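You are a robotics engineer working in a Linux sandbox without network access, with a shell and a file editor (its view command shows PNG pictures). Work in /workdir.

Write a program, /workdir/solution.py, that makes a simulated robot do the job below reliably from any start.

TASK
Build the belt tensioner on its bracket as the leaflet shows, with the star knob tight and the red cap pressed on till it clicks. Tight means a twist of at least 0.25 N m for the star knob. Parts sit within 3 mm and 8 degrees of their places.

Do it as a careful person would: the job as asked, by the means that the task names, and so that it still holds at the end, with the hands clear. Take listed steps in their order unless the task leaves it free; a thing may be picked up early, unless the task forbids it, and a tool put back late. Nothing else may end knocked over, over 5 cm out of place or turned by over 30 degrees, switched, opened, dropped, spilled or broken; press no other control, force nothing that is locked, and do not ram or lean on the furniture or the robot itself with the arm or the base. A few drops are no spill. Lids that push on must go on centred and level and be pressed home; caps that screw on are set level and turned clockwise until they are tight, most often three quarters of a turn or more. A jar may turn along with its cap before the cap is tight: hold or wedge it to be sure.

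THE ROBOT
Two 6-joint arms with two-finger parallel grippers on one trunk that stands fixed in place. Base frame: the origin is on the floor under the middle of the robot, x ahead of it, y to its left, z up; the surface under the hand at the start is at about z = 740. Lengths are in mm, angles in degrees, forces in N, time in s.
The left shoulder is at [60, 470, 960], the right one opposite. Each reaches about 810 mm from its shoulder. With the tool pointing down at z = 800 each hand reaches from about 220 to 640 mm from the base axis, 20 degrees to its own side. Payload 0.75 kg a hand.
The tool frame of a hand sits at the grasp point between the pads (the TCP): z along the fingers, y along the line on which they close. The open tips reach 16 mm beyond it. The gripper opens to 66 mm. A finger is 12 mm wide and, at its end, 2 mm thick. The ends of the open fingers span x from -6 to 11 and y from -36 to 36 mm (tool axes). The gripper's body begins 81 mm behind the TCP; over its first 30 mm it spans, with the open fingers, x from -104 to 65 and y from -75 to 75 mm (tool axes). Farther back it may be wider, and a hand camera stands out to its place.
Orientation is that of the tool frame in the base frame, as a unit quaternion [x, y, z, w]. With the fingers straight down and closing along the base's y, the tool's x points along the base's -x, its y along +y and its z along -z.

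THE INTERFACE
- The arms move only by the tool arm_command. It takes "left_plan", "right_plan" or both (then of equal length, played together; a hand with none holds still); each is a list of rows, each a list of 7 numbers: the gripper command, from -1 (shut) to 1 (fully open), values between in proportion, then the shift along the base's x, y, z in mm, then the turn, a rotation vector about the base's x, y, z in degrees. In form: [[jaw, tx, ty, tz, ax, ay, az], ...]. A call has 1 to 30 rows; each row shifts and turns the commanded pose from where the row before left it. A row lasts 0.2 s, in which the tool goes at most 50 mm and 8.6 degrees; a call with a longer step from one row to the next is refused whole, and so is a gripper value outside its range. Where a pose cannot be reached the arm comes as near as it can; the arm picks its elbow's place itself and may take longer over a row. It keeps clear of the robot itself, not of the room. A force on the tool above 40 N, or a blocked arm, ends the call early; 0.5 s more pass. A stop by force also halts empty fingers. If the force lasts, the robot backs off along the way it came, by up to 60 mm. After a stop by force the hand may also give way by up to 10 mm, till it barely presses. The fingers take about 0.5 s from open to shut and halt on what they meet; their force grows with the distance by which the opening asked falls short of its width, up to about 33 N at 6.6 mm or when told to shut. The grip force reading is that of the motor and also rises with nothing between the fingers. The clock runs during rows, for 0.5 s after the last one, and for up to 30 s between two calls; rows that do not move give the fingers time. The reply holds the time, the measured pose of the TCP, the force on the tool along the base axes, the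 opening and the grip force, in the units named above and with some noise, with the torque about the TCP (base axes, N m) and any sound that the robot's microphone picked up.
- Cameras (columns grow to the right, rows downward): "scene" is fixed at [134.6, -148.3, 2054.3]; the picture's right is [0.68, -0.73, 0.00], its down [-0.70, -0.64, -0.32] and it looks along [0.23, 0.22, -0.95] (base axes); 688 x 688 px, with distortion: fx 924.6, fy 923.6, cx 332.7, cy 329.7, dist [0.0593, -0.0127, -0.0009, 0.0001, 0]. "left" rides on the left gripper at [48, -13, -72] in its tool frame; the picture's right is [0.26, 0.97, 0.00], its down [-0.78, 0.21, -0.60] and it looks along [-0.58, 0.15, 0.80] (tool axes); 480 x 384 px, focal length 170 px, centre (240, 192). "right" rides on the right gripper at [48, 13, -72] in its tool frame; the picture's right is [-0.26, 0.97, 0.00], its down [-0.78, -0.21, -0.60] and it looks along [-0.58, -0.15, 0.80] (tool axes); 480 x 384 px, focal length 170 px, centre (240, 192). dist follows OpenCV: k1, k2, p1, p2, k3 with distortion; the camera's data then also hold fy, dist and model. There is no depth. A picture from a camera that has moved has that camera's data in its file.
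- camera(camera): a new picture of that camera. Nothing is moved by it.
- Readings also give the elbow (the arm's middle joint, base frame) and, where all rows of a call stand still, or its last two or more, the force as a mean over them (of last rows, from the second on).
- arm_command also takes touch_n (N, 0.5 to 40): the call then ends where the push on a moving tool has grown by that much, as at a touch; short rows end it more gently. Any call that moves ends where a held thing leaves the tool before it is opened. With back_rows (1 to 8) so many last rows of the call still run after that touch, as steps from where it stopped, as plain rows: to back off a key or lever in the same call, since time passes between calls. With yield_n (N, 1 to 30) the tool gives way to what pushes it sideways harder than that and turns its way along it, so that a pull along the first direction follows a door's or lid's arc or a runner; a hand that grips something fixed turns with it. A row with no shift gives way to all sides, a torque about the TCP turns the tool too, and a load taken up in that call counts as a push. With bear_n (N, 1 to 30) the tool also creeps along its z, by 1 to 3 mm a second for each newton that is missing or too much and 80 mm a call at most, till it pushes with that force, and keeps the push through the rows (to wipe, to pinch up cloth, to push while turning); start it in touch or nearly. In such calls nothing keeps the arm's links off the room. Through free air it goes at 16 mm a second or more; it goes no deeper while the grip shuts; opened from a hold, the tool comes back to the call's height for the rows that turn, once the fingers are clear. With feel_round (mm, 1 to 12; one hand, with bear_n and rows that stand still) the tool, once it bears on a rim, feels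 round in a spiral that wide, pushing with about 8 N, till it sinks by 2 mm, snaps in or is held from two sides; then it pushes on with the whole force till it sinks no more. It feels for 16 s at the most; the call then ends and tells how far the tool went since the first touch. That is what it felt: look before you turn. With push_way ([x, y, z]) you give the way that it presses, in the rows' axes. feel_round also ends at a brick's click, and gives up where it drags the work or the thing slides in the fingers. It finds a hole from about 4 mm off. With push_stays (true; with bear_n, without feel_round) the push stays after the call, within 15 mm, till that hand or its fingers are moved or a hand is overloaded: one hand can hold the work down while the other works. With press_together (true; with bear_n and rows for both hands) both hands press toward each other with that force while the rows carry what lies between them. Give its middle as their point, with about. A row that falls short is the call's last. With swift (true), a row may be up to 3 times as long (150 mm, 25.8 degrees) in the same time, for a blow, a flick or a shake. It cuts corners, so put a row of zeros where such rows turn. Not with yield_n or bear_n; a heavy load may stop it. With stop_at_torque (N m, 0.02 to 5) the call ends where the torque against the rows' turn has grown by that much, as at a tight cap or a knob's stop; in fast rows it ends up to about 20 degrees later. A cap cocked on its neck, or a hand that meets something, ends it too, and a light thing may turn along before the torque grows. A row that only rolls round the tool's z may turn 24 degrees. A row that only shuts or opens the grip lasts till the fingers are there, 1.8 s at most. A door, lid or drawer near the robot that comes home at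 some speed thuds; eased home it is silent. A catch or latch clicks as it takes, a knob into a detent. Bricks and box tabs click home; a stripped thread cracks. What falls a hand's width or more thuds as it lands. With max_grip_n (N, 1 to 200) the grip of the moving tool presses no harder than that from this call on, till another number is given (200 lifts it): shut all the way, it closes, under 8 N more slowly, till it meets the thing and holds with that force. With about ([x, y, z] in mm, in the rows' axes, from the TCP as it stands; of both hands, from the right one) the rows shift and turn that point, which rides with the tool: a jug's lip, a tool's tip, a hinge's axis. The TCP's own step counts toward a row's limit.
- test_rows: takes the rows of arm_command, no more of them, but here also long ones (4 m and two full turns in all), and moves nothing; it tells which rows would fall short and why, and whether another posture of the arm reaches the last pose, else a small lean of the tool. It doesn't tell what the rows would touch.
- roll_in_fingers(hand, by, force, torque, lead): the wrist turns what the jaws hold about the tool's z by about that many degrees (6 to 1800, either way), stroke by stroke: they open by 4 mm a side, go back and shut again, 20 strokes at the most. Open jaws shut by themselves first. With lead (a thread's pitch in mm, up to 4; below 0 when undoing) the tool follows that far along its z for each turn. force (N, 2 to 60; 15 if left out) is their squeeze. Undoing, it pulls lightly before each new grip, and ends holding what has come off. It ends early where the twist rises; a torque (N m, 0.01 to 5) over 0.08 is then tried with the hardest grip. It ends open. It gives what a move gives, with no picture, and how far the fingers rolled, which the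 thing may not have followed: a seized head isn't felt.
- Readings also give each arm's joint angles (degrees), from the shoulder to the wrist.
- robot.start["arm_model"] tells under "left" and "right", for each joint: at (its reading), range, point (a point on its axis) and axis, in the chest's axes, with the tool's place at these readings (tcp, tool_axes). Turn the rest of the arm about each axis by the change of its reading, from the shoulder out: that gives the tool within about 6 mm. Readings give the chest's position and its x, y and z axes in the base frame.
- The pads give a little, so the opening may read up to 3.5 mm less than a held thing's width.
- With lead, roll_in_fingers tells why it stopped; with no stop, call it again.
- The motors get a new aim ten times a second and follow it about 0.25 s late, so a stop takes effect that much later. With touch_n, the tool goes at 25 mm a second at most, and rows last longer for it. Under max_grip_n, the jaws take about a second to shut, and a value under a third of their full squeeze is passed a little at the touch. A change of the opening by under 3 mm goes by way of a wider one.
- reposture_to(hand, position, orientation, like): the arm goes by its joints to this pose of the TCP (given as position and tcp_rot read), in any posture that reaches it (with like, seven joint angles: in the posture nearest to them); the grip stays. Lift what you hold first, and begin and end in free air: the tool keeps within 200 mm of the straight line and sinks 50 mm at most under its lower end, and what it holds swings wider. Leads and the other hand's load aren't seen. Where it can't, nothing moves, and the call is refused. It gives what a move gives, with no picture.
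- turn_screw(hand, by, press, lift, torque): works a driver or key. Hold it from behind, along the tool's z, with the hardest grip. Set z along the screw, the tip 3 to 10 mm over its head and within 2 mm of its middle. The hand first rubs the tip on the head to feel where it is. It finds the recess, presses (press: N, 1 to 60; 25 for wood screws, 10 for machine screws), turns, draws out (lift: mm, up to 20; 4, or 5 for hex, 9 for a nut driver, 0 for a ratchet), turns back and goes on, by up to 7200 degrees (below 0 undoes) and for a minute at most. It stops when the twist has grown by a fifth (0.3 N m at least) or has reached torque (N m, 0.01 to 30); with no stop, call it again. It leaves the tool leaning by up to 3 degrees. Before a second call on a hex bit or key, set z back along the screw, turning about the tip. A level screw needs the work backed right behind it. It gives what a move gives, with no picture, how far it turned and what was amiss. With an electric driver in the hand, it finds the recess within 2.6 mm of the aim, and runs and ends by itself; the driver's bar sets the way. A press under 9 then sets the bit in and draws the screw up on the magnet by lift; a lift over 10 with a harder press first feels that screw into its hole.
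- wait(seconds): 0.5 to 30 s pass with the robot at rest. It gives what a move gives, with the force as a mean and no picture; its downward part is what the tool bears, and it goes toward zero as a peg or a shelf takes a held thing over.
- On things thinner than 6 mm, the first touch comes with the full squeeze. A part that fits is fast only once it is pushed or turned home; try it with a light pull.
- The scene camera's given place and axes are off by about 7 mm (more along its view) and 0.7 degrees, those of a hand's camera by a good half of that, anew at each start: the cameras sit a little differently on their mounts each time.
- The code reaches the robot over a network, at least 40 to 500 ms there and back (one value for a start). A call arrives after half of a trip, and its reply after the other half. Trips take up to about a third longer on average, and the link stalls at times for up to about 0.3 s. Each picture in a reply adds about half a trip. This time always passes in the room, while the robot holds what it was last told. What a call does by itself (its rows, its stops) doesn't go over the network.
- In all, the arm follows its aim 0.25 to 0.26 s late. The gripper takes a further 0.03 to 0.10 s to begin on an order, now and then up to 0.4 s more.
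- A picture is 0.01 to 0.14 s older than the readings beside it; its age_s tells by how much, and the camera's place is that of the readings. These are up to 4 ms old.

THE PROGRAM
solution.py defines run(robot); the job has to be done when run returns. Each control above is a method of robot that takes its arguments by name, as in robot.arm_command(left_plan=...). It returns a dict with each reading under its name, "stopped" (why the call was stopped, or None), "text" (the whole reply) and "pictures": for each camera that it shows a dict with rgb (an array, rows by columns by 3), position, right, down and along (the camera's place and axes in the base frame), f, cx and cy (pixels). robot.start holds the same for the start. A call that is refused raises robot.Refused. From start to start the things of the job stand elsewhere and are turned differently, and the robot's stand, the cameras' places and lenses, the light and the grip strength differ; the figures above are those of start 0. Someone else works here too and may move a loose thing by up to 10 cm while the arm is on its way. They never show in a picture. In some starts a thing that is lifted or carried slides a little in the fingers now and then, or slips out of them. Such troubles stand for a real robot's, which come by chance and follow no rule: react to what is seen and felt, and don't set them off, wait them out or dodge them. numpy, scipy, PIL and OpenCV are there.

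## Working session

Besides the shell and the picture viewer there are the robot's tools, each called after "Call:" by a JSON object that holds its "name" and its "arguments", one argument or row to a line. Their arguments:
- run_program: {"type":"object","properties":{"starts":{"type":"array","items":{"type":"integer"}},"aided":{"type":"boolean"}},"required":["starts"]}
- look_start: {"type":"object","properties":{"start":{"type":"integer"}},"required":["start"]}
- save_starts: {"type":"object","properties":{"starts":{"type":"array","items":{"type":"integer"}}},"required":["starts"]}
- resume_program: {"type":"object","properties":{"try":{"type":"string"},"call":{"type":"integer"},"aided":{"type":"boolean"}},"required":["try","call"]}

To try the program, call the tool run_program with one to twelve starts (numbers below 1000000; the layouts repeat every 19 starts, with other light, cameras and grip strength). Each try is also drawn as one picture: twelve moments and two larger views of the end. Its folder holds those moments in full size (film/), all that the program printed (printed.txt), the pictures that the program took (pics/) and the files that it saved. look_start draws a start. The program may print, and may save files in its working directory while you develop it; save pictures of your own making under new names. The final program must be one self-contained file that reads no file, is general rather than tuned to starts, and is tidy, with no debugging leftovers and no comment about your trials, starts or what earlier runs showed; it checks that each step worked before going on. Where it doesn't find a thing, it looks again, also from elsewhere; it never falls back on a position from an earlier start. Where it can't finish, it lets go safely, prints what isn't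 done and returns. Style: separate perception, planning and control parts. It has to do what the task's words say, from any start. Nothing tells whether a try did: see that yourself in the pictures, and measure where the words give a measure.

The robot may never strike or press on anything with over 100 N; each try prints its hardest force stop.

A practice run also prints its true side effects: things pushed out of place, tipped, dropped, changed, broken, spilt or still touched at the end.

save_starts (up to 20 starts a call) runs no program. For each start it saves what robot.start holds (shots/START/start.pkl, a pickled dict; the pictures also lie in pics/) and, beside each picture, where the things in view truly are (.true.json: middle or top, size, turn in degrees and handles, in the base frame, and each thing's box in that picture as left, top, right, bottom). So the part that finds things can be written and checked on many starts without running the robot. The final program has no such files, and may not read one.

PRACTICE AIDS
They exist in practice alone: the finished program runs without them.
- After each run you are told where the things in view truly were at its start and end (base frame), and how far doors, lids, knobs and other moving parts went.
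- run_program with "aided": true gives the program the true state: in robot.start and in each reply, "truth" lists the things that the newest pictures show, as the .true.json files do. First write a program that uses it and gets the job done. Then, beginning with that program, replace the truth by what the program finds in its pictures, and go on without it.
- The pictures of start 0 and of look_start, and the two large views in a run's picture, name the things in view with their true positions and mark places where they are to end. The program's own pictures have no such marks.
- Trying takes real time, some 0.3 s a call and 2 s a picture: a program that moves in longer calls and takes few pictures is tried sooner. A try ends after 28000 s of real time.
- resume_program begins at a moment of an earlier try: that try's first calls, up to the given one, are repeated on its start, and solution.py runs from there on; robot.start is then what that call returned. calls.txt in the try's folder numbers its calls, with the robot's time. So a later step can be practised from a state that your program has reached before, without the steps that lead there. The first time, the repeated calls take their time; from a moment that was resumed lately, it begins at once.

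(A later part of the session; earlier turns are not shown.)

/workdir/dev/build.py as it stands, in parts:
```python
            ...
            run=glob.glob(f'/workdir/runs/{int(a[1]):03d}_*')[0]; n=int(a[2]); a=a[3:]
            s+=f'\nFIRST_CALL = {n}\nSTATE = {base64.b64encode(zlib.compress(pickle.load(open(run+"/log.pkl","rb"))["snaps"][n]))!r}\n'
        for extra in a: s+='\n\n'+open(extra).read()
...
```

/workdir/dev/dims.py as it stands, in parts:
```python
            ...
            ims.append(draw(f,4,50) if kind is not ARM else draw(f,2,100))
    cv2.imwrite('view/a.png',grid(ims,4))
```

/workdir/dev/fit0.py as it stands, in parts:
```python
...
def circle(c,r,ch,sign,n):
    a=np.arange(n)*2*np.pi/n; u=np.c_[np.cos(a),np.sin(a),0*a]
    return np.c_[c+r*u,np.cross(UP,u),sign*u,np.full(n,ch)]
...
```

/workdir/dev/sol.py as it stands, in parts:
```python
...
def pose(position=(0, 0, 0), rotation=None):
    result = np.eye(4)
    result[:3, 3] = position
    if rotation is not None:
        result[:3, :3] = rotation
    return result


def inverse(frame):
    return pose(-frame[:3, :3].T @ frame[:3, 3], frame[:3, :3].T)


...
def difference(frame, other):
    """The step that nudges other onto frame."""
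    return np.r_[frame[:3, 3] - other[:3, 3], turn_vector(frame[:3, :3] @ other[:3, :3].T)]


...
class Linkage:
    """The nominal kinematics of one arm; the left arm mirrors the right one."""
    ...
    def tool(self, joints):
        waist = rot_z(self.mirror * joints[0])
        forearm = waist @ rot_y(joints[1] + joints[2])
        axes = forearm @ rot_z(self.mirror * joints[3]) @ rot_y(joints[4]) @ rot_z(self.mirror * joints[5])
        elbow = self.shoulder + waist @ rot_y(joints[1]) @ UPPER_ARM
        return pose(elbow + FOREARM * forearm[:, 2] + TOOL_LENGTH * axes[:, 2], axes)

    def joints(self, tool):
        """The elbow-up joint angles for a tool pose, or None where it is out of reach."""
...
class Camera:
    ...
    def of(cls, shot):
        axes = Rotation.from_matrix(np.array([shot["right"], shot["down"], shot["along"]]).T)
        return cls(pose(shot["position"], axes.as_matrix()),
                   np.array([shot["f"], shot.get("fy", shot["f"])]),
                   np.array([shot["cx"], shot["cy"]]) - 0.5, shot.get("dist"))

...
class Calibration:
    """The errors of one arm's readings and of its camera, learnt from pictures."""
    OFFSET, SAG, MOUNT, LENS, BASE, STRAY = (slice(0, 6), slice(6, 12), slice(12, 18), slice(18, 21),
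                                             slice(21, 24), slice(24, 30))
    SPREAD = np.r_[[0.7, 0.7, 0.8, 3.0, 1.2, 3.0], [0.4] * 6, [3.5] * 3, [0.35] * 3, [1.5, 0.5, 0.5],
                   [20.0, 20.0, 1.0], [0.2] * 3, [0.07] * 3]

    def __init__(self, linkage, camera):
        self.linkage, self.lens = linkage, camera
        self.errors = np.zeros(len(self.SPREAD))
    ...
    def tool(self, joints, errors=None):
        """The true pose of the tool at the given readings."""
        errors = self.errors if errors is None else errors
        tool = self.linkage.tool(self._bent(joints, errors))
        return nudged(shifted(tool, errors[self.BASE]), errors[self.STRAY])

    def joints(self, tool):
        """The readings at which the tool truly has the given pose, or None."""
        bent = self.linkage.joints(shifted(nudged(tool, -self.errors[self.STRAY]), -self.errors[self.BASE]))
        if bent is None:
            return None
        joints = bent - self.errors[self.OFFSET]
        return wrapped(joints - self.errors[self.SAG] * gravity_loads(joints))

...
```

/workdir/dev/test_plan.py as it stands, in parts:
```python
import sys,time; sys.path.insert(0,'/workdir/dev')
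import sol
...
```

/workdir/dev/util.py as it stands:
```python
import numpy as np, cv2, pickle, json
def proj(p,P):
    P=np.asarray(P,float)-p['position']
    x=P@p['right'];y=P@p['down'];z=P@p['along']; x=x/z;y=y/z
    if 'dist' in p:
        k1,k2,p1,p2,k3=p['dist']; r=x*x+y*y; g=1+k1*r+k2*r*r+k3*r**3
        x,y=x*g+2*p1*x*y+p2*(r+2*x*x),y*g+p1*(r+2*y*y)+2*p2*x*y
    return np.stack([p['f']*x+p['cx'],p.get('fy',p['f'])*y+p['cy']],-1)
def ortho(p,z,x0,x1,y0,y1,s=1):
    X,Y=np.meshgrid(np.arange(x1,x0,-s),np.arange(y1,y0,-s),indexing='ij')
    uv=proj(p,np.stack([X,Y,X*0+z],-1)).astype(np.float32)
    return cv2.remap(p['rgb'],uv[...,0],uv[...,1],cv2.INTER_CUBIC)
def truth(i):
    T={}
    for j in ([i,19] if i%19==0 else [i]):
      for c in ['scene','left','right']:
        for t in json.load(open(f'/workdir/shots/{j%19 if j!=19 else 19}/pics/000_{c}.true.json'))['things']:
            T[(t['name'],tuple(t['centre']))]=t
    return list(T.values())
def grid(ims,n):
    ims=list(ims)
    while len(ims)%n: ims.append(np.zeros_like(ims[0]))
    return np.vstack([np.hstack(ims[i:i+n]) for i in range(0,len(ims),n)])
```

```bash
cd /workdir && cut -c1-260 runs/009_start1/printed.txt
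```

```text
[3] bracket [525.   199.38 740.  ] [('flanged bush', array([398.24, 268.08])), ('sealed bearing', array([403.62, 170.86])), ('sealed bearing', array([436.68, -49.95])), ('retaining cap', array([613.48,  98.63])), ('axle spacer', array([ 372.6 , -139.09])), ('s
== call 3 real 7s: flanged bush
[3] plan flanged bush left 27 144 [525.   199.38 748.  ] 0.46
[5] calibrate left True 1 [34.17 35.21 78.06  0.   56.73  0.  ] [ 0.17  0.31 -0.06  0.2   0.17  0.05] 193 193
[7] calibrate left True 2 [ 45.16  38.13  81.17 -30.84  52.95 -92.04] [-0.22 -0.18  0.49 -0.38 -0.72  0.42] 233 234
[9] calibrate left True 3 [  38.13   17.82   98.72   -9.02   41.12 -154.98] [ 0.14  0.1  -0.63 -0.05  0.01 -0.06] 258 258
[11] calibrate left True 4 [  38.4    33.17   92.37  -16.88   27.3  -147.16] [-0.13 -0.11  0.64  0.08 -0.39 -0.16] 203 203
[11] [ 0.01  0.27  0.28 -0.77  2.31 -0.05  0.   -0.1   0.05  0.   -0.31  0.    1.81 -2.76 -7.92  0.06  0.29 -0.24 -0.26  0.1   0.08 12.36  1.31 -0.61 -0.01  0.01  0.06  0.    0.01  0.  ]
[14] locate flanged bush 89 89 (array([395.8 , 267.16, 738.97]), array([-2.44, -0.92, -1.03, -0.03,  0.01,  0.  ])) [([392.0, 263.0, 750.0], [740.0, 759.0], 119.0, 0)]
[14] plan flanged bush left 27 144 [525.   199.38 748.  ] 0.16
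[16] locate flanged bush 87 87 (array([395.51, 266.8 , 738.94]), array([-0.29, -0.36, -0.03, -0.1 ,  0.06,  0.  ])) [([392.0, 263.0, 750.0], [740.0, 759.0], 119.0, 0)]
[18] at grip [-0.13  0.42  0.63  0.15 -0.09 -0.09]
[19] closed 18.6 33.0 [-0.03  0.21  0.15  0.09  0.04 -0.06]
[21] hold 59 59 [-0.2  -0.1  -0.08 -0.79  1.02  0.  ] [0.08 0.06 0.42 0.43 0.47 0.01]
[23] bracket True 193 194 [ 0.43 -0.3   0.22 -0.09 -0.07 -0.03]
[23] hold 60 60 [-0.18 -0.13 -0.84 -0.6   0.26 -0.  ] [0.09 0.05 0.42 0.39 0.51 0.01]
[25] bracket True 161 162 [ 0.26 -0.19 -0.1  -0.01 -0.03  0.03]
[25] hold 59 60 [ 0.01  0.06 -0.01  0.17 -0.09  0.  ] [0.09 0.06 0.43 0.4  0.52 0.01]
[25] off [ 0.37 -0.52 38.17 -0.1   0.01  0.1 ]
[26] off [ 1.73 -0.34 37.01 -0.07 -0.4   0.18]
[27] off [ 0.73 -0.18 35.85  0.03 -0.17  0.13]
[28] off [ 0.13 -0.28 35.45  0.05 -0.15  0.21]
[29] off [-0.   -0.23 35.25  0.12 -0.1   0.11]
== call 29 real 53s: aligned
[30] down 33.8 [-0.02 -0.45 34.1   0.07  0.15  0.06] [-8.4, 2.9, -0.1]
[31] down 29.8 [-0.86 -0.13 31.05  0.27  0.43 -0.09] [-0.3, -0.4, 1.6]
[32] down 23.8 [-0.55 -0.03 24.6   0.21  0.26 -0.14] [1.6, -1.5, 2.0]
[33] down 4.0 [-0.31 -0.16  4.51 -0.03  0.32 -0.01] [-1.5, 0.9, 2.5]
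[34] down 0.0 [-0.26 -0.13  1.42 -0.06  0.16  0.02] [1.8, -0.2, 2.1]
[35] down -4.0 [ 0.11 -0.43  0.56 -0.25  0.16 -0.06] [-1.0, 0.9, 7.1]
[36] bracket True 128 128 [-0.19  0.11  0.29  0.01  0.05 -0.01]
[36] hold 57 59 [ 0.16  0.14  0.98  0.45 -0.39 -0.  ] [0.08 0.05 0.44 0.39 0.51 0.01]
[36] [([520.0, 195.0, 760.0], [750.0, 770.0], 143.0, 1)]
== call 36 real 64s: down
[38] seated 84 87 [ 0.09 -0.29  2.23 -0.4  -0.01  0.  ] [([520.0, 195.0, 760.0], [750.0, 769.0], 143.0, 0)]
== call 38 real 68s: tensioner arm
[38] plan tensioner arm left 27 0 [525.   199.38 753.5 ] 0.77
[41] locate tensioner arm 175 179 (array([545.34, 377.04, 738.53]), array([-2.71,  2.33, -1.47,  0.2 ,  0.04,  0.51])) [([573.0, 404.0, 771.0], [740.0, 803.0], 45.0, 0)]
[41] plan tensioner arm left 27 0 [525.   199.38 753.5 ] 0.77
[43] locate tensioner arm 168 178 (array([544.93, 376.97, 738.53]), array([-0.41, -0.07,  0.01,  0.18,  0.08,  0.09])) [([573.0, 404.0, 771.0], [740.0, 803.0], 45.0, 0)]
[46] at grip [ 0.5  -0.68 -0.43  0.16 -0.08 -0.16]
[47] closed 33.1 33.4 [ 0.5  -0.78 -0.43  0.16 -0.08 -0.16]
[49] hold 135 160 [ 0.73 -0.8  -0.03  0.2   0.1   0.  ] [0.05 0.04 0.14 0.09 0.13 0.05]
[52] bracket False 40 40 [-0.14  0.09  0.26 -0.04  0.02  0.04]
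[52] hold 138 159 [ 0.15  0.17  0.07 -0.26  0.03 -0.02] [0.04 0.05 0.12 0.12 0.08 0.05]
[57] bracket True 75 75 [-0.5  -0.15  0.09 -0.01  0.17 -0.04]
[57] hold 141 159 [ 0.02 -0.04 -0.01 -0.03 -0.05  0.01] [0.04 0.05 0.12 0.12 0.08 0.05]
[57] off [ 1.7   0.05 33.14 -0.15 -0.28  0.02]
[58] off [-0.28  1.15 30.87 -0.08 -0.01  0.11]
[59] off [ 1.2  -0.25 32.75 -0.15 -0.28  0.01]
[60] off [-0.48 -0.17 32.01  0.01 -0.17 -0.18]
[61] off [ 1.08 -0.67 33.73 -0.04 -0.23 -0.08]
== call 62 real 109s: aligned
[63] down 28.3 [-1.59  1.15 25.24  0.06  0.06  0.42] [0.4, 0.0, 0.3]
[64] down 24.3 [-3.24  1.71 21.6   0.41  0.59  0.55] [-8.4, 2.6, 0.4]
[65] down 18.3 [-2.44  2.03 16.03  0.41  0.46  0.66] [-7.4, 3.5, 0.9]
[66] down 4.0 [ 0.32 -0.09  3.78  0.18  0.09  0.48] [-3.0, 1.5, 0.2]
[67] down 0.0 [0.07 0.13 2.22 0.09 0.05 0.65] [-3.0, 2.5, 6.1]
[68] down -4.0 [ 0.23 -0.18  1.84 -0.17  0.34  0.83] [-13.2, 8.0, 11.3]
[69] bracket True 128 128 [ 0.58  0.07  0.27  0.02 -0.11  0.03]
[69] hold 143 160 [-0.01 -0.08 -0.09  0.31 -0.11 -0.04] [0.04 0.06 0.14 0.13 0.08 0.05]
[69] [([521.0, 150.0, 788.0], [756.0, 819.0], -89.0, 0)]
== call 69 real 119s: down
[71] seated 151 179 [-0.22 -0.13  6.58  3.49  0.3   1.19] [([521.0, 147.0, 788.0], [750.0, 826.0], -89.0, 6)]
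== call 71 real 123s: clamp washer
[71] plan clamp washer left 27 180 [525.   199.38 767.  ] 0.21
[73] locate clamp washer 72 72 (array([681.61, 215.91, 736.68]), array([ 0.36,  2.16, -3.32,  0.01, -0.02,  0.  ])) [([676.0, 212.0, 744.0], [740.0, 748.0], -52.0, 0)]
[73] plan clamp washer left 27 180 [525.   199.38 767.  ] 0.21
[75] locate clamp washer 72 72 (array([681.33, 215.63, 735.57]), array([-0.28, -0.28, -1.11,  0.  , -0.01,  0.  ])) [([676.0, 212.0, 744.0], [740.0, 748.0], -52.0, 0)]
[80] at grip [ 0.84  0.24  0.62 -0.19 -0.17 -0.12]
[81] closed 32.7 33.2 [-0.55 -4.32  0.9  -0.4  -0.23 -0.41]
[83] hold 58 58 [-1.67 -3.6   0.25 -0.03 -0.33 -0.  ] [0.1  0.09 0.4  1.48 1.47 0.01]
[85] bracket True 181 181 [-0.21 -0.05  0.27 -0.03  0.04 -0.  ]
[85] hold 58 58 [ 0.02 -0.09 -0.33 -0.77  0.44 -0.  ] [0.11 0.08 0.42 1.47 1.55 0.01]
[88] bracket True 179 180 [ 0.47  0.44 -0.01  0.06 -0.04  0.02]
[88] hold 57 58 [-0.1   0.04  0.05  0.18  0.53 -0.  ] [0.11 0.08 0.41 1.5  1.57 0.01]
[88] off [ 0.59 -1.1  18.75  0.08  0.47  0.19]
[89] off [-0.36 -0.2  17.25  0.34  0.57 -0.  ]
[90] off [ 0.26 -0.36 17.51  0.02  0.77  0.01]
[91] off [ 0.74  0.72 17.11  0.01  0.7   0.45]
[92] off [ 0.21  0.85 16.61  0.08  0.79  0.44]
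== call 93 real 151s: aligned
[94] down 14.8 [-0.38 -0.74 15.17 -0.09  0.24  0.04] [7.4, -3.0, -4.2]
[95] down 10.8 [-0.45 -0.06 11.13 -0.09  0.09  0.06] [-1.1, 0.1, 1.8]
[96] down 4.8 [ 0.27  0.46  6.08 -0.06  0.07  0.33] [-6.1, 2.8, 2.0]
[97] down 4.0 [ 0.41 -0.56  5.98 -0.12 -0.02  0.34] [-4.0, 2.4, 2.6]
[98] down 0.0 [ 0.24 -0.34  1.26 -0.06  0.02  0.07] [-4.4, 2.1, 2.1]
[99] down -4.0 [ 0.82 -0.   -0.19 -0.26 -0.11  0.43] [-1.5, 2.1, 6.9]
[100] bracket True 147 147 [-0.36  0.14 -0.16  0.04  0.04 -0.04]
[100] hold 55 58 [ 0.05  0.11  0.74  0.1  -0.54  0.  ] [0.11 0.08 0.44 1.44 1.58 0.01]
[100] [([521.0, 195.0, 774.0], [770.0, 779.0], -74.0, 1)]
== call 100 real 162s: down
[102] seated 72 72 [ 0.56 -0.08  0.57  0.   -0.07 -0.  ] [([521.0, 195.0, 774.0], [770.0, 778.0], -74.0, 0)]
== call 102 real 167s: star knob
[102] plan star knob left 27 180 [525.   199.38 775.  ] 0.08
[104] locate star knob 90 90 (array([557.99, 310.58, 742.53]), array([ 0.57,  2.33,  2.53,  0.01,  0.  , -0.93])) [([552.0, 307.0, 752.0], [740.0, 763.0], 164.0, 0)]
[104] plan star knob left 27 180 [525.   199.38 775.  ] 0.08
[106] locate star knob 90 90 (array([557.54, 310.39, 742.41]), array([-0.45, -0.19, -0.12,  0.01,  0.01, -0.07])) [([552.0, 307.0, 752.0], [740.0, 763.0], 164.0, 0)]
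[110] at grip [-0.69  0.42  0.12 -0.11  0.14 -0.3 ]
[111] closed 35.1 33.0 [-0.19  0.32  0.6  -0.06  0.18 -0.05]
Traceback (most recent call last):
  File "solution.py", line 1412, in run
    globals().get('experiment', Job.run)(JOB)
    ~~~~~~~~~~~~~~~~~~~~~~~~~~~~~~~~~~~~^^^^^
  File "solution.py", line 1361, in run
    hand, goal = self.fetch(step)
                 ~~~~~~~~~~^^^^^^
  File "solution.py", line 1351, in fetch
    self.pick(part, transfer.grip)
    ~~~~~~~~~^^^^^^^^^^^^^^^^^^^^^
  File "solution.py", line 1239, in pick
    raise Trouble(f"the fingers missed the {part.kind.name}")
<run_path>.Trouble: the fingers missed the star knob
== call 111 real 177s: end
                                                                                                                                                                                                                                                                    
```

```bash
cd /workdir && cat > dev/show.py <<'EOF'
"""show.py RUN [calls...] [z=3] [half=70] [n=4] [raw=1]: pictures with fit overlays"""
import sys,glob; sys.path.insert(0,'/workdir/dev')
from util import *
opt=dict(z=3,half=75,n=4,raw=0,cx=240,cy=170); items=[]; run=None
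for a in sys.argv[1:]:
    if '=' in a: k,v=a.split('='); opt[k]=int(v)
    elif run is None or a[0]=='r': run=int(a.lstrip('r'))
    else: items.append((run,int(a)))
Ls={}; ims=[]; z=opt['z']; h=opt['half']
for run,n in items:
    if run not in Ls: Ls[run]=pickle.load(open(glob.glob(f'runs/{run:03d}_*')[0]+'/log.pkl','rb'))
    L=Ls[run]; o=[l for l in L['log'] if l[0]==n][0][3]; rgb=list(o['pictures'].values())[0]['rgb']
    im=cv2.resize(rgb[:,:,::-1],None,fx=z,fy=z,interpolation=cv2.INTER_CUBIC); txt=f'{run}:{n}'
    for f in L['fits']:
        if f['n']!=n: continue
        txt+=f" {f['model'][:3]} {f['matched']}/{f['shown']}"
        if opt['raw']: continue
        for p,o,k in zip(f['pixels'],f['off'],f['ok']): cv2.circle(im,tuple(int(v) for v in np.round((p+.5)*z-.5)),1,(255,0,255) if k and abs(o)<.8 else (0,0,255) if k else (0,255,255),-1)
    if h: im=im[max(0,opt['cy']-h)*z:(opt['cy']+h)*z,max(0,opt['cx']-h)*z:(opt['cx']+h)*z].copy()
    cv2.putText(im,txt,(3,14),0,.5,(0,0,0),3);cv2.putText(im,txt,(3,14),0,.5,(0,255,255)); ims.append(im)
cv2.imwrite('view/a.png',grid(ims,min(opt['n'],len(ims))))
EOF
python3 dev/show.py 9 21 25 36 38 52 57 69 71 88 100 102 106
```

```text
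(no output)
```

View /workdir/view/a.png

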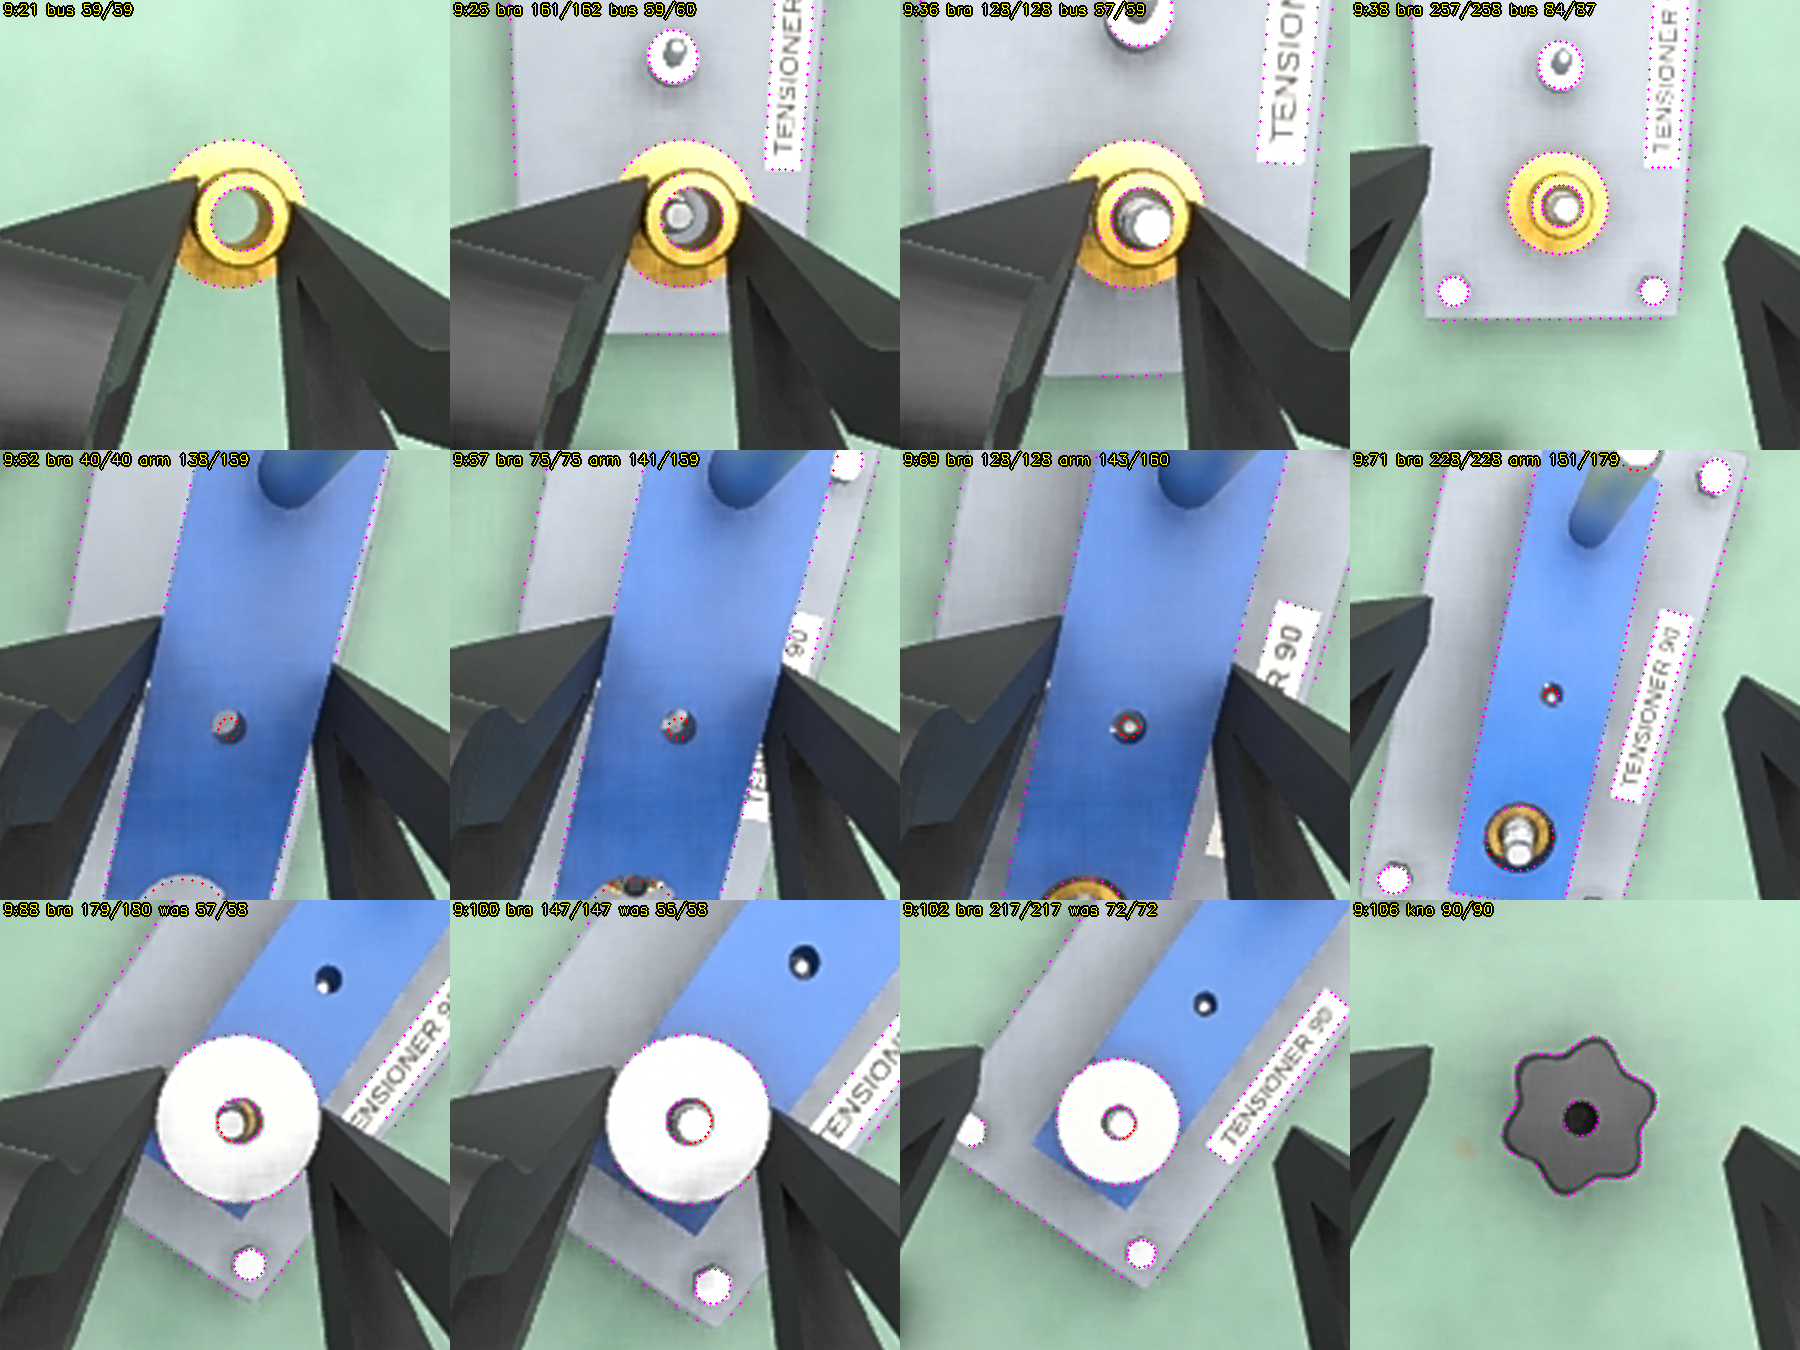

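```bash
cd /workdir && cat > dev/an5.py <<'EOF'
import sys,glob; sys.path.insert(0,'/workdir/dev')
from sol import *
np.set_printoptions(floatmode='fixed',sign=' ',formatter={'float':lambda x:'%6.2f'%x})
L=pickle.load(open(glob.glob(f'runs/{int(sys.argv[1]):03d}_*')[0]+'/log.pkl','rb'))['log']; h=sys.argv[2]
lk=Linkage((60,470 if h=='left' else -470,960)); pc=pq=None
for n,name,k,o,H in L:
    if name=='camera' and h in o['pictures'] and int(sys.argv[3])<=n<=int(sys.argv[4]):
        T=Camera.of(o['pictures'][h]).frame@inverse(lk.mount); print(n,'      cam-tcp',difference(T,lk.tool(pq)),lk.joints(T)-pq)
    if name!='arm_command' or h+'_plan' not in k or len(k[h+'_plan'])==30: continue
    q=lk.joints(pose(o[h+'_position'],Rotation.from_quat(o[h+'_tcp_rot']).as_matrix())); c=H[h]['command']
    if pc is not None and int(sys.argv[3])<=n<=int(sys.argv[4]): print('%3d'%n,'P' if H[h]['pressing'] else ' ','%2d'%len(k[h+'_plan']),'dc',np.clip(c-pc,-99,99),'dq',np.clip(q-pq,-99,99),'lag',q-c)
    pc,pq=c,q
EOF
python3 dev/an5.py 9 left 13 100
```

```text
 13    9 dc [-20.65  -6.20  14.32  48.20  29.44  99.00] dq [-20.56  -5.85  13.35  48.44  30.41  99.00] lag [  0.03   0.56   0.41  -0.07   0.62  -0.24]
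14       cam-tcp [  0.93   0.49   0.45  -0.03  -0.04   0.06] [ -0.12   0.01  -0.14  -0.02   0.10  -0.01]
 15    2 dc [  0.49   3.24   2.40   1.36  -5.25  -2.75] dq [  0.21   3.04   1.88   1.37  -5.62  -2.58] lag [ -0.26   0.35  -0.11  -0.05   0.25  -0.07]
16       cam-tcp [  1.02   0.60   0.07  -0.04   0.03   0.04] [ -0.15   0.10  -0.19  -0.02   0.15  -0.04]
 17    2 dc [  0.18   0.83  -0.81   0.29  -0.33  -0.33] dq [  0.21   0.98  -0.12   0.28  -0.47  -0.38] lag [ -0.22   0.50   0.58  -0.07   0.11  -0.11]
 18    3 dc [ -0.23   2.26  -0.10   0.96  -1.78  -1.52] dq [  0.00   2.11  -0.05   0.72  -1.79  -1.38] lag [  0.01   0.35   0.63  -0.31   0.10   0.02]
 19    2 dc [  0.00   0.00   0.00   0.00   0.00   0.00] dq [ -0.02   0.15  -0.11   0.10   0.08  -0.04] lag [ -0.02   0.50   0.52  -0.21   0.18  -0.01]
 20    6 dc [ -0.01  -6.60   0.06  -2.02   4.56   3.41] dq [ -0.02  -5.18   0.26  -1.94   4.19   3.27] lag [ -0.03   1.92   0.72  -0.13  -0.18  -0.15]
21       cam-tcp [  0.82   0.92   0.70   0.01   0.03  -0.06] [ -0.16  -0.01  -0.18  -0.15   0.26  -0.01]
 22   10 dc [  2.93  13.78 -30.69  -1.53   3.49  32.54] dq [  2.64  12.02 -29.83  -1.21   3.69  32.17] lag [ -0.33   0.15   1.58   0.19   0.03  -0.53]
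23       cam-tcp [  1.21   0.68   0.46   0.01   0.02  -0.03] [ -0.12   0.13  -0.36  -0.09   0.28   0.02]
 24    1 dc [  0.32   1.46  -0.15  -0.74  -1.32   0.10] dq [  0.25   1.61  -0.36  -0.48  -1.11  -0.01] lag [ -0.40   0.30   1.37   0.46   0.24  -0.64]
25       cam-tcp [  1.05   0.77   0.81  -0.02  -0.02   0.02] [ -0.13   0.03  -0.22  -0.05   0.20   0.01]
 26    2 dc [ -0.24   0.00   0.80  -0.00  -0.00  -0.00] dq [ -0.00   0.06   0.09  -0.03  -0.53  -0.14] lag [ -0.16   0.36   0.67   0.42  -0.30  -0.78]
 27    2 dc [  0.23   0.00   0.27   0.00   0.00  -0.00] dq [  0.03   0.11   0.03  -0.05   0.11   0.05] lag [ -0.37   0.47   0.42   0.37  -0.19  -0.72]
 28    1 dc [  0.01  -0.00   0.12   0.00   0.00  -0.00] dq [  0.04  -0.06   0.20   0.03  -0.16   0.05] lag [ -0.33   0.41   0.51   0.40  -0.36  -0.67]
 29    1 dc [ -0.02  -0.00   0.04   0.00   0.00  -0.00] dq [  0.02   0.06  -0.10  -0.09   0.12   0.01] lag [ -0.30   0.47   0.37   0.31  -0.24  -0.66]
 30 P  2 dc [ -0.29   0.22  -0.76   0.44   0.02  -0.56] dq [ -0.04   0.29  -0.28   0.10   0.24  -0.04] lag [ -0.04   0.54   0.85  -0.03  -0.02  -0.14]
 31 P  3 dc [  0.00   0.42   0.77   0.15  -0.42  -0.29] dq [  0.03   0.39  -0.13  -0.13   0.09  -0.00] lag [ -0.01   0.51  -0.05  -0.31   0.50   0.14]
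 32 P  3 dc [  0.00   0.64   0.09   0.23  -0.63  -0.43] dq [ -0.02   0.64   0.20   0.31  -0.85  -0.67] lag [ -0.03   0.51   0.06  -0.23   0.27  -0.10]
 33 P  7 dc [  0.00   2.20   0.11   0.78  -1.98  -1.40] dq [ -0.09   2.27   0.12   1.08  -2.04  -1.56] lag [ -0.12   0.59   0.06   0.07   0.22  -0.25]
 34 P  3 dc [  0.00   0.46  -0.01   0.16  -0.38  -0.28] dq [  0.01   0.26   0.19   0.19  -0.54  -0.33] lag [ -0.12   0.38   0.26   0.10   0.06  -0.30]
 35 P  3 dc [  0.00   0.47  -0.02   0.16  -0.38  -0.28] dq [ -0.06   0.20  -0.13   0.24  -0.00  -0.31] lag [ -0.17   0.11   0.15   0.18   0.44  -0.34]
36       cam-tcp [  1.12   0.71   0.75   0.07   0.01  -0.01] [ -0.10   0.06  -0.32  -0.19   0.28   0.13]
 37 P 11 dc [ -0.05  -7.64  -1.79  -2.30   6.81   4.28] dq [ -0.06  -5.53  -1.07  -2.25   6.26   4.06] lag [ -0.18   2.23   0.88   0.24  -0.11  -0.55]
38       cam-tcp [  0.89   0.58   1.01   0.04  -0.00  -0.02] [ -0.08   0.02  -0.27  -0.12   0.26   0.07]
 40    5 dc [ -4.86  -3.42  14.62 -63.58 -18.16 -99.00] dq [ -4.51  -5.36  15.13 -64.43 -18.25 -99.00] lag [  0.17   0.28   1.39  -0.62  -0.21   0.75]
41       cam-tcp [  1.12   1.20   0.64   0.14  -0.06  -0.05] [ -0.13   0.04  -0.19  -0.10   0.08  -0.18]
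 42    2 dc [ -0.46   3.65   1.17  -2.09  -2.67   3.67] dq [ -0.33   3.73   0.05  -1.92  -2.39   3.48] lag [  0.30   0.36   0.27  -0.44   0.08   0.56]
43       cam-tcp [  0.86   1.37   0.36   0.09   0.04   0.06] [ -0.16   0.06  -0.21   0.06   0.15  -0.23]
 44    1 dc [ -0.07   0.50   0.48  -0.82  -0.83   0.73] dq [ -0.15   0.54   0.46  -1.05  -1.02   1.26] lag [  0.23   0.40   0.24  -0.68  -0.11   1.09]
 45    3 dc [  0.27   1.92  -0.83  -1.14  -1.20   1.26] dq [ -0.01   1.76  -0.08  -0.55  -1.11   0.59] lag [ -0.06   0.25   1.00  -0.08  -0.02   0.42]
 46    1 dc [  0.09   0.16  -0.07  -0.60  -0.10   0.67] dq [  0.20   0.30  -0.18  -0.90  -0.09   0.86] lag [  0.06   0.38   0.89  -0.38  -0.01   0.60]
 47    2 dc [  0.00   0.00   0.00   0.00   0.00   0.00] dq [  0.01   0.00  -0.01   0.00   0.01   0.01] lag [  0.07   0.39   0.88  -0.38  -0.00   0.61]
 48    5 dc [ -0.33  -6.19   0.94   3.66   3.81  -4.51] dq [ -0.22  -4.27   0.38   3.61   3.43  -4.37] lag [  0.18   2.31   0.31  -0.43  -0.38   0.75]
49       cam-tcp [  1.05   1.13   0.69  -0.00   0.01  -0.07] [ -0.18   0.01  -0.19   0.16   0.04  -0.42]
 51    7 dc [ 10.93   6.16 -16.56  67.29   9.91  99.00] dq [ 10.64   4.14 -15.42  67.75  10.48  99.00] lag [ -0.11   0.29   1.45   0.03   0.18  -0.71]
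52       cam-tcp [  0.97   0.65   0.37  -0.01   0.05   0.02] [ -0.12   0.09  -0.25  -0.04   0.23   0.03]
 53    1 dc [  0.18   1.96  -0.17   0.04  -1.78   0.00] dq [  0.01   2.02  -0.31   0.16  -2.14   0.18] lag [ -0.28   0.36   1.31   0.16  -0.17  -0.53]
 54    2 dc [  0.17  -1.65   0.83  -0.36   0.80  -0.42] dq [  0.30   0.09   0.23  -0.19   0.27  -0.33] lag [ -0.15   2.11   0.72   0.33  -0.71  -0.44]
 55    2 dc [ -0.33  -0.15  -0.81   0.31   0.09   0.39] dq [ -0.02  -0.06  -0.28   0.01   0.64   0.37] lag [  0.16   2.19   1.26   0.02  -0.15  -0.46]
 56    2 dc [ -0.11  -0.08   0.87   0.06  -0.99  -0.46] dq [ -0.19  -0.07   0.06   0.11  -0.73  -0.35] lag [  0.09   2.21   0.45   0.07   0.11  -0.36]
57       cam-tcp [  1.51   0.75   0.76  -0.01  -0.07  -0.01] [ -0.15   0.07  -0.29  -0.08   0.19  -0.03]
 58    2 dc [  0.29   0.00   0.24   0.00   0.00   0.00] dq [ -0.03  -0.01   0.51   0.17  -0.21  -0.13] lag [ -0.23   2.20   0.73   0.24  -0.10  -0.49]
 59    2 dc [  0.10  -0.00  -0.84  -0.00  -0.00  -0.00] dq [  0.09  -0.01  -0.40  -0.13   0.10   0.11] lag [ -0.25   2.19   1.17   0.11  -0.00  -0.38]
 60    2 dc [  0.03   0.00   0.89  -0.00   0.00   0.00] dq [  0.10  -0.07   0.28  -0.08  -0.01  -0.06] lag [ -0.18   2.12   0.56   0.03  -0.01  -0.44]
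 61    2 dc [ -0.24   0.00  -0.75   0.00  -0.00   0.00] dq [ -0.03   0.05  -0.47  -0.14   0.27   0.29] lag [  0.03   2.16   0.84  -0.11   0.26  -0.14]
 62    2 dc [ -0.01   0.00   0.91   0.00  -0.00  -0.00] dq [  0.00  -0.05   0.13   0.26  -0.19  -0.48] lag [  0.04   2.10   0.06   0.15   0.07  -0.62]
 63 P  3 dc [ -0.04   2.13   0.14   0.04  -0.26   0.36] dq [ -0.04   0.52   0.83   0.24  -0.96   0.12] lag [  0.04   0.50   0.75   0.35  -0.64  -0.86]
 64 P  2 dc [  0.00   0.43  -0.66   0.21   0.04  -0.56] dq [  0.06   0.43  -0.08  -0.22   0.14   0.41] lag [  0.10   0.49   1.33  -0.08  -0.54   0.11]
 65 P  3 dc [  0.00   0.66   0.05   0.32  -1.03  -0.49] dq [ -0.05   0.63  -0.00   0.27  -0.68  -0.43] lag [  0.05   0.47   1.28  -0.13  -0.19   0.17]
 66 P  5 dc [  0.00   1.61   0.01   0.77  -1.36  -1.16] dq [  0.05   1.76  -0.73   0.75  -1.17  -1.19] lag [  0.10   0.62   0.54  -0.14  -0.00   0.13]
 67 P  2 dc [  0.00   0.46   0.68   0.22  -0.37  -0.32] dq [ -0.03   0.07   0.23   0.26  -0.36  -0.18] lag [  0.07   0.23   0.09  -0.10   0.00   0.27]
 68 P  3 dc [  0.00   0.47  -0.73   0.22  -0.36  -0.32] dq [ -0.11   0.17  -0.22   0.36   0.24  -0.03] lag [ -0.04  -0.06   0.60   0.04   0.61   0.56]
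69       cam-tcp [  0.79   0.76   0.91   0.04   0.03  -0.00] [ -0.11  -0.03  -0.17  -0.15   0.24   0.09]
 70 P  9 dc [ -0.04  -7.46  -0.55  -2.93   5.87   5.46] dq [ -0.02  -5.21  -0.29  -2.62   5.15   4.58] lag [ -0.01   2.19   0.86   0.36  -0.11  -0.33]
71       cam-tcp [  0.86   0.81   0.54  -0.01   0.00  -0.07] [ -0.14   0.04  -0.18  -0.02   0.22  -0.11]
 72   12 dc [ -7.44  16.13 -26.39 -15.53  -4.54  45.73] dq [ -7.55  13.99 -25.35 -15.39  -5.15  45.41] lag [ -0.12   0.05   1.91   0.49  -0.73  -0.65]
73       cam-tcp [  1.51   0.73   0.59   0.05  -0.07  -0.05] [ -0.11   0.24  -0.59  -0.07   0.32  -0.06]
 74    2 dc [ -0.14   3.98  -0.09   1.26  -2.69  -1.69] dq [  0.03   3.96  -0.39   0.79  -2.63  -1.23] lag [  0.05   0.02   1.61   0.02  -0.67  -0.19]
75       cam-tcp [  1.40   0.75   1.21  -0.08  -0.15  -0.02] [ -0.13   0.06  -0.31   0.11   0.12  -0.18]
 76    1 dc [ -0.11   0.83   0.02   0.21  -0.47  -0.30] dq [ -0.07   1.28  -0.58   0.56  -0.00  -0.54] lag [  0.08   0.48   1.02   0.36  -0.21  -0.44]
 77    2 dc [ -0.03   0.83   1.03  -0.28  -1.45  -0.18] dq [ -0.09   0.56   0.69   0.21  -1.67  -0.75] lag [  0.03   0.21   0.68   0.84  -0.43  -1.01]
 78    2 dc [  0.26   0.28  -1.08  -0.25   0.67   0.82] dq [  0.05   0.04  -0.14  -0.38   0.23   1.00] lag [ -0.18  -0.03   1.62   0.71  -0.86  -0.82]
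 79    2 dc [  0.01   0.24  -0.24   0.37  -0.00  -0.67] dq [  0.03   0.21  -0.47  -0.24   0.33   0.10] lag [ -0.16  -0.06   1.38   0.10  -0.53  -0.06]
 80    2 dc [ -0.02   0.03   0.93   0.37  -0.78  -0.52] dq [ -0.12   0.04   0.18   0.72  -0.43  -0.95] lag [ -0.27  -0.06   0.63   0.44  -0.18  -0.49]
 81    2 dc [  0.00   0.00   0.00   0.00   0.00   0.00] dq [  0.39   0.00   0.00   0.22  -0.13  -0.03] lag [  0.11  -0.05   0.63   0.66  -0.31  -0.52]
 82    5 dc [ -0.48  -5.32   0.43  -1.73   3.85   2.02] dq [ -0.56  -2.71   0.44  -1.62   3.55   1.86] lag [  0.03   2.55   0.63   0.77  -0.61  -0.68]
83       cam-tcp [  0.97   0.52   0.92   0.09   0.01  -0.07] [ -0.07   0.15  -0.51  -0.15   0.42   0.03]
 84   10 dc [  5.07 -24.31  42.59  16.85 -11.32 -32.18] dq [  5.06 -26.68  43.46  16.87 -11.07 -32.31] lag [  0.03   0.19   1.50   0.79  -0.37  -0.81]
85       cam-tcp [  1.30   1.32   0.64   0.12   0.01   0.05] [ -0.17   0.02  -0.24  -0.35   0.25   0.23]
 86    2 dc [  0.29   2.10  -0.20  -0.40  -1.75  -0.31] dq [  0.12   2.12  -0.38  -0.46  -1.58  -0.29] lag [ -0.14   0.21   1.33   0.73  -0.20  -0.79]
 87    2 dc [  0.17  -0.01   0.86   0.56  -0.17  -0.04] dq [  0.24   0.06   0.14   0.62  -0.41  -0.02] lag [ -0.07   0.28   0.61   0.79  -0.44  -0.77]
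88       cam-tcp [  1.07   0.76   0.66   0.15   0.07  -0.03] [ -0.10   0.05  -0.32  -0.48   0.35   0.37]
 89    2 dc [ -0.28   0.00   0.16  -0.00   0.00  -0.00] dq [ -0.00   0.07   0.11  -0.26   0.02  -0.02] lag [  0.21   0.35   0.56   0.54  -0.42  -0.79]
 90    2 dc [ -0.04  -0.00  -0.73  -0.00  -0.00  -0.00] dq [ -0.17   0.12  -0.22   0.52   0.31  -0.40] lag [  0.07   0.48   1.07   1.05  -0.11  -1.18]
 91    2 dc [ -0.02  -0.00   0.76  -0.00   0.00  -0.00] dq [ -0.07  -0.05   0.21   0.03  -0.35   0.23] lag [  0.03   0.43   0.52   1.08  -0.46  -0.95]
 92    2 dc [  0.30  -0.00   0.04  -0.00   0.00  -0.00] dq [  0.02   0.02   0.05  -0.07   0.03   0.07] lag [ -0.26   0.45   0.52   1.02  -0.43  -0.88]
 93    2 dc [  0.09  -0.00  -0.74  -0.00   0.00  -0.00] dq [  0.05   0.10  -0.30  -0.53   0.39   0.06] lag [ -0.30   0.55   0.96   0.49  -0.05  -0.82]
 94 P  2 dc [  0.10  -1.67   1.58   1.32  -1.49  -1.46] dq [  0.13  -0.04   0.71   1.35  -1.19  -1.28] lag [ -0.27   2.18   0.09   0.52   0.26  -0.64]
 95 P  3 dc [ -0.20   2.09   0.05   0.45  -0.44  -0.54] dq [ -0.04   0.39   0.28   0.62  -0.69  -0.81] lag [ -0.11   0.48   0.33   0.69   0.01  -0.91]
 96 P  3 dc [  0.00   0.74  -0.65   0.70  -0.65  -0.82] dq [ -0.04   0.65  -0.01   0.44  -0.63  -0.37] lag [ -0.15   0.38   0.97   0.43   0.03  -0.45]
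 97 P  2 dc [  0.20   0.10   0.00   0.09  -0.09  -0.11] dq [  0.11   0.05  -0.04   0.10  -0.15  -0.01] lag [ -0.24   0.34   0.93   0.44  -0.03  -0.36]
 98 P  3 dc [ -0.20   0.50   0.02   0.48  -0.42  -0.56] dq [ -0.05   0.62  -0.06   0.52  -0.29  -0.89] lag [ -0.09   0.45   0.85   0.48   0.11  -0.68]
 99 P  3 dc [  0.00   0.51   0.71   0.49  -0.42  -0.57] dq [ -0.07   0.14   0.20   0.64  -0.51  -0.40] lag [ -0.16   0.09   0.34   0.64   0.02  -0.52]
100       cam-tcp [  1.21   0.43   0.72   0.07  -0.00  -0.05] [ -0.10   0.04  -0.30  -0.37   0.27   0.25]
```

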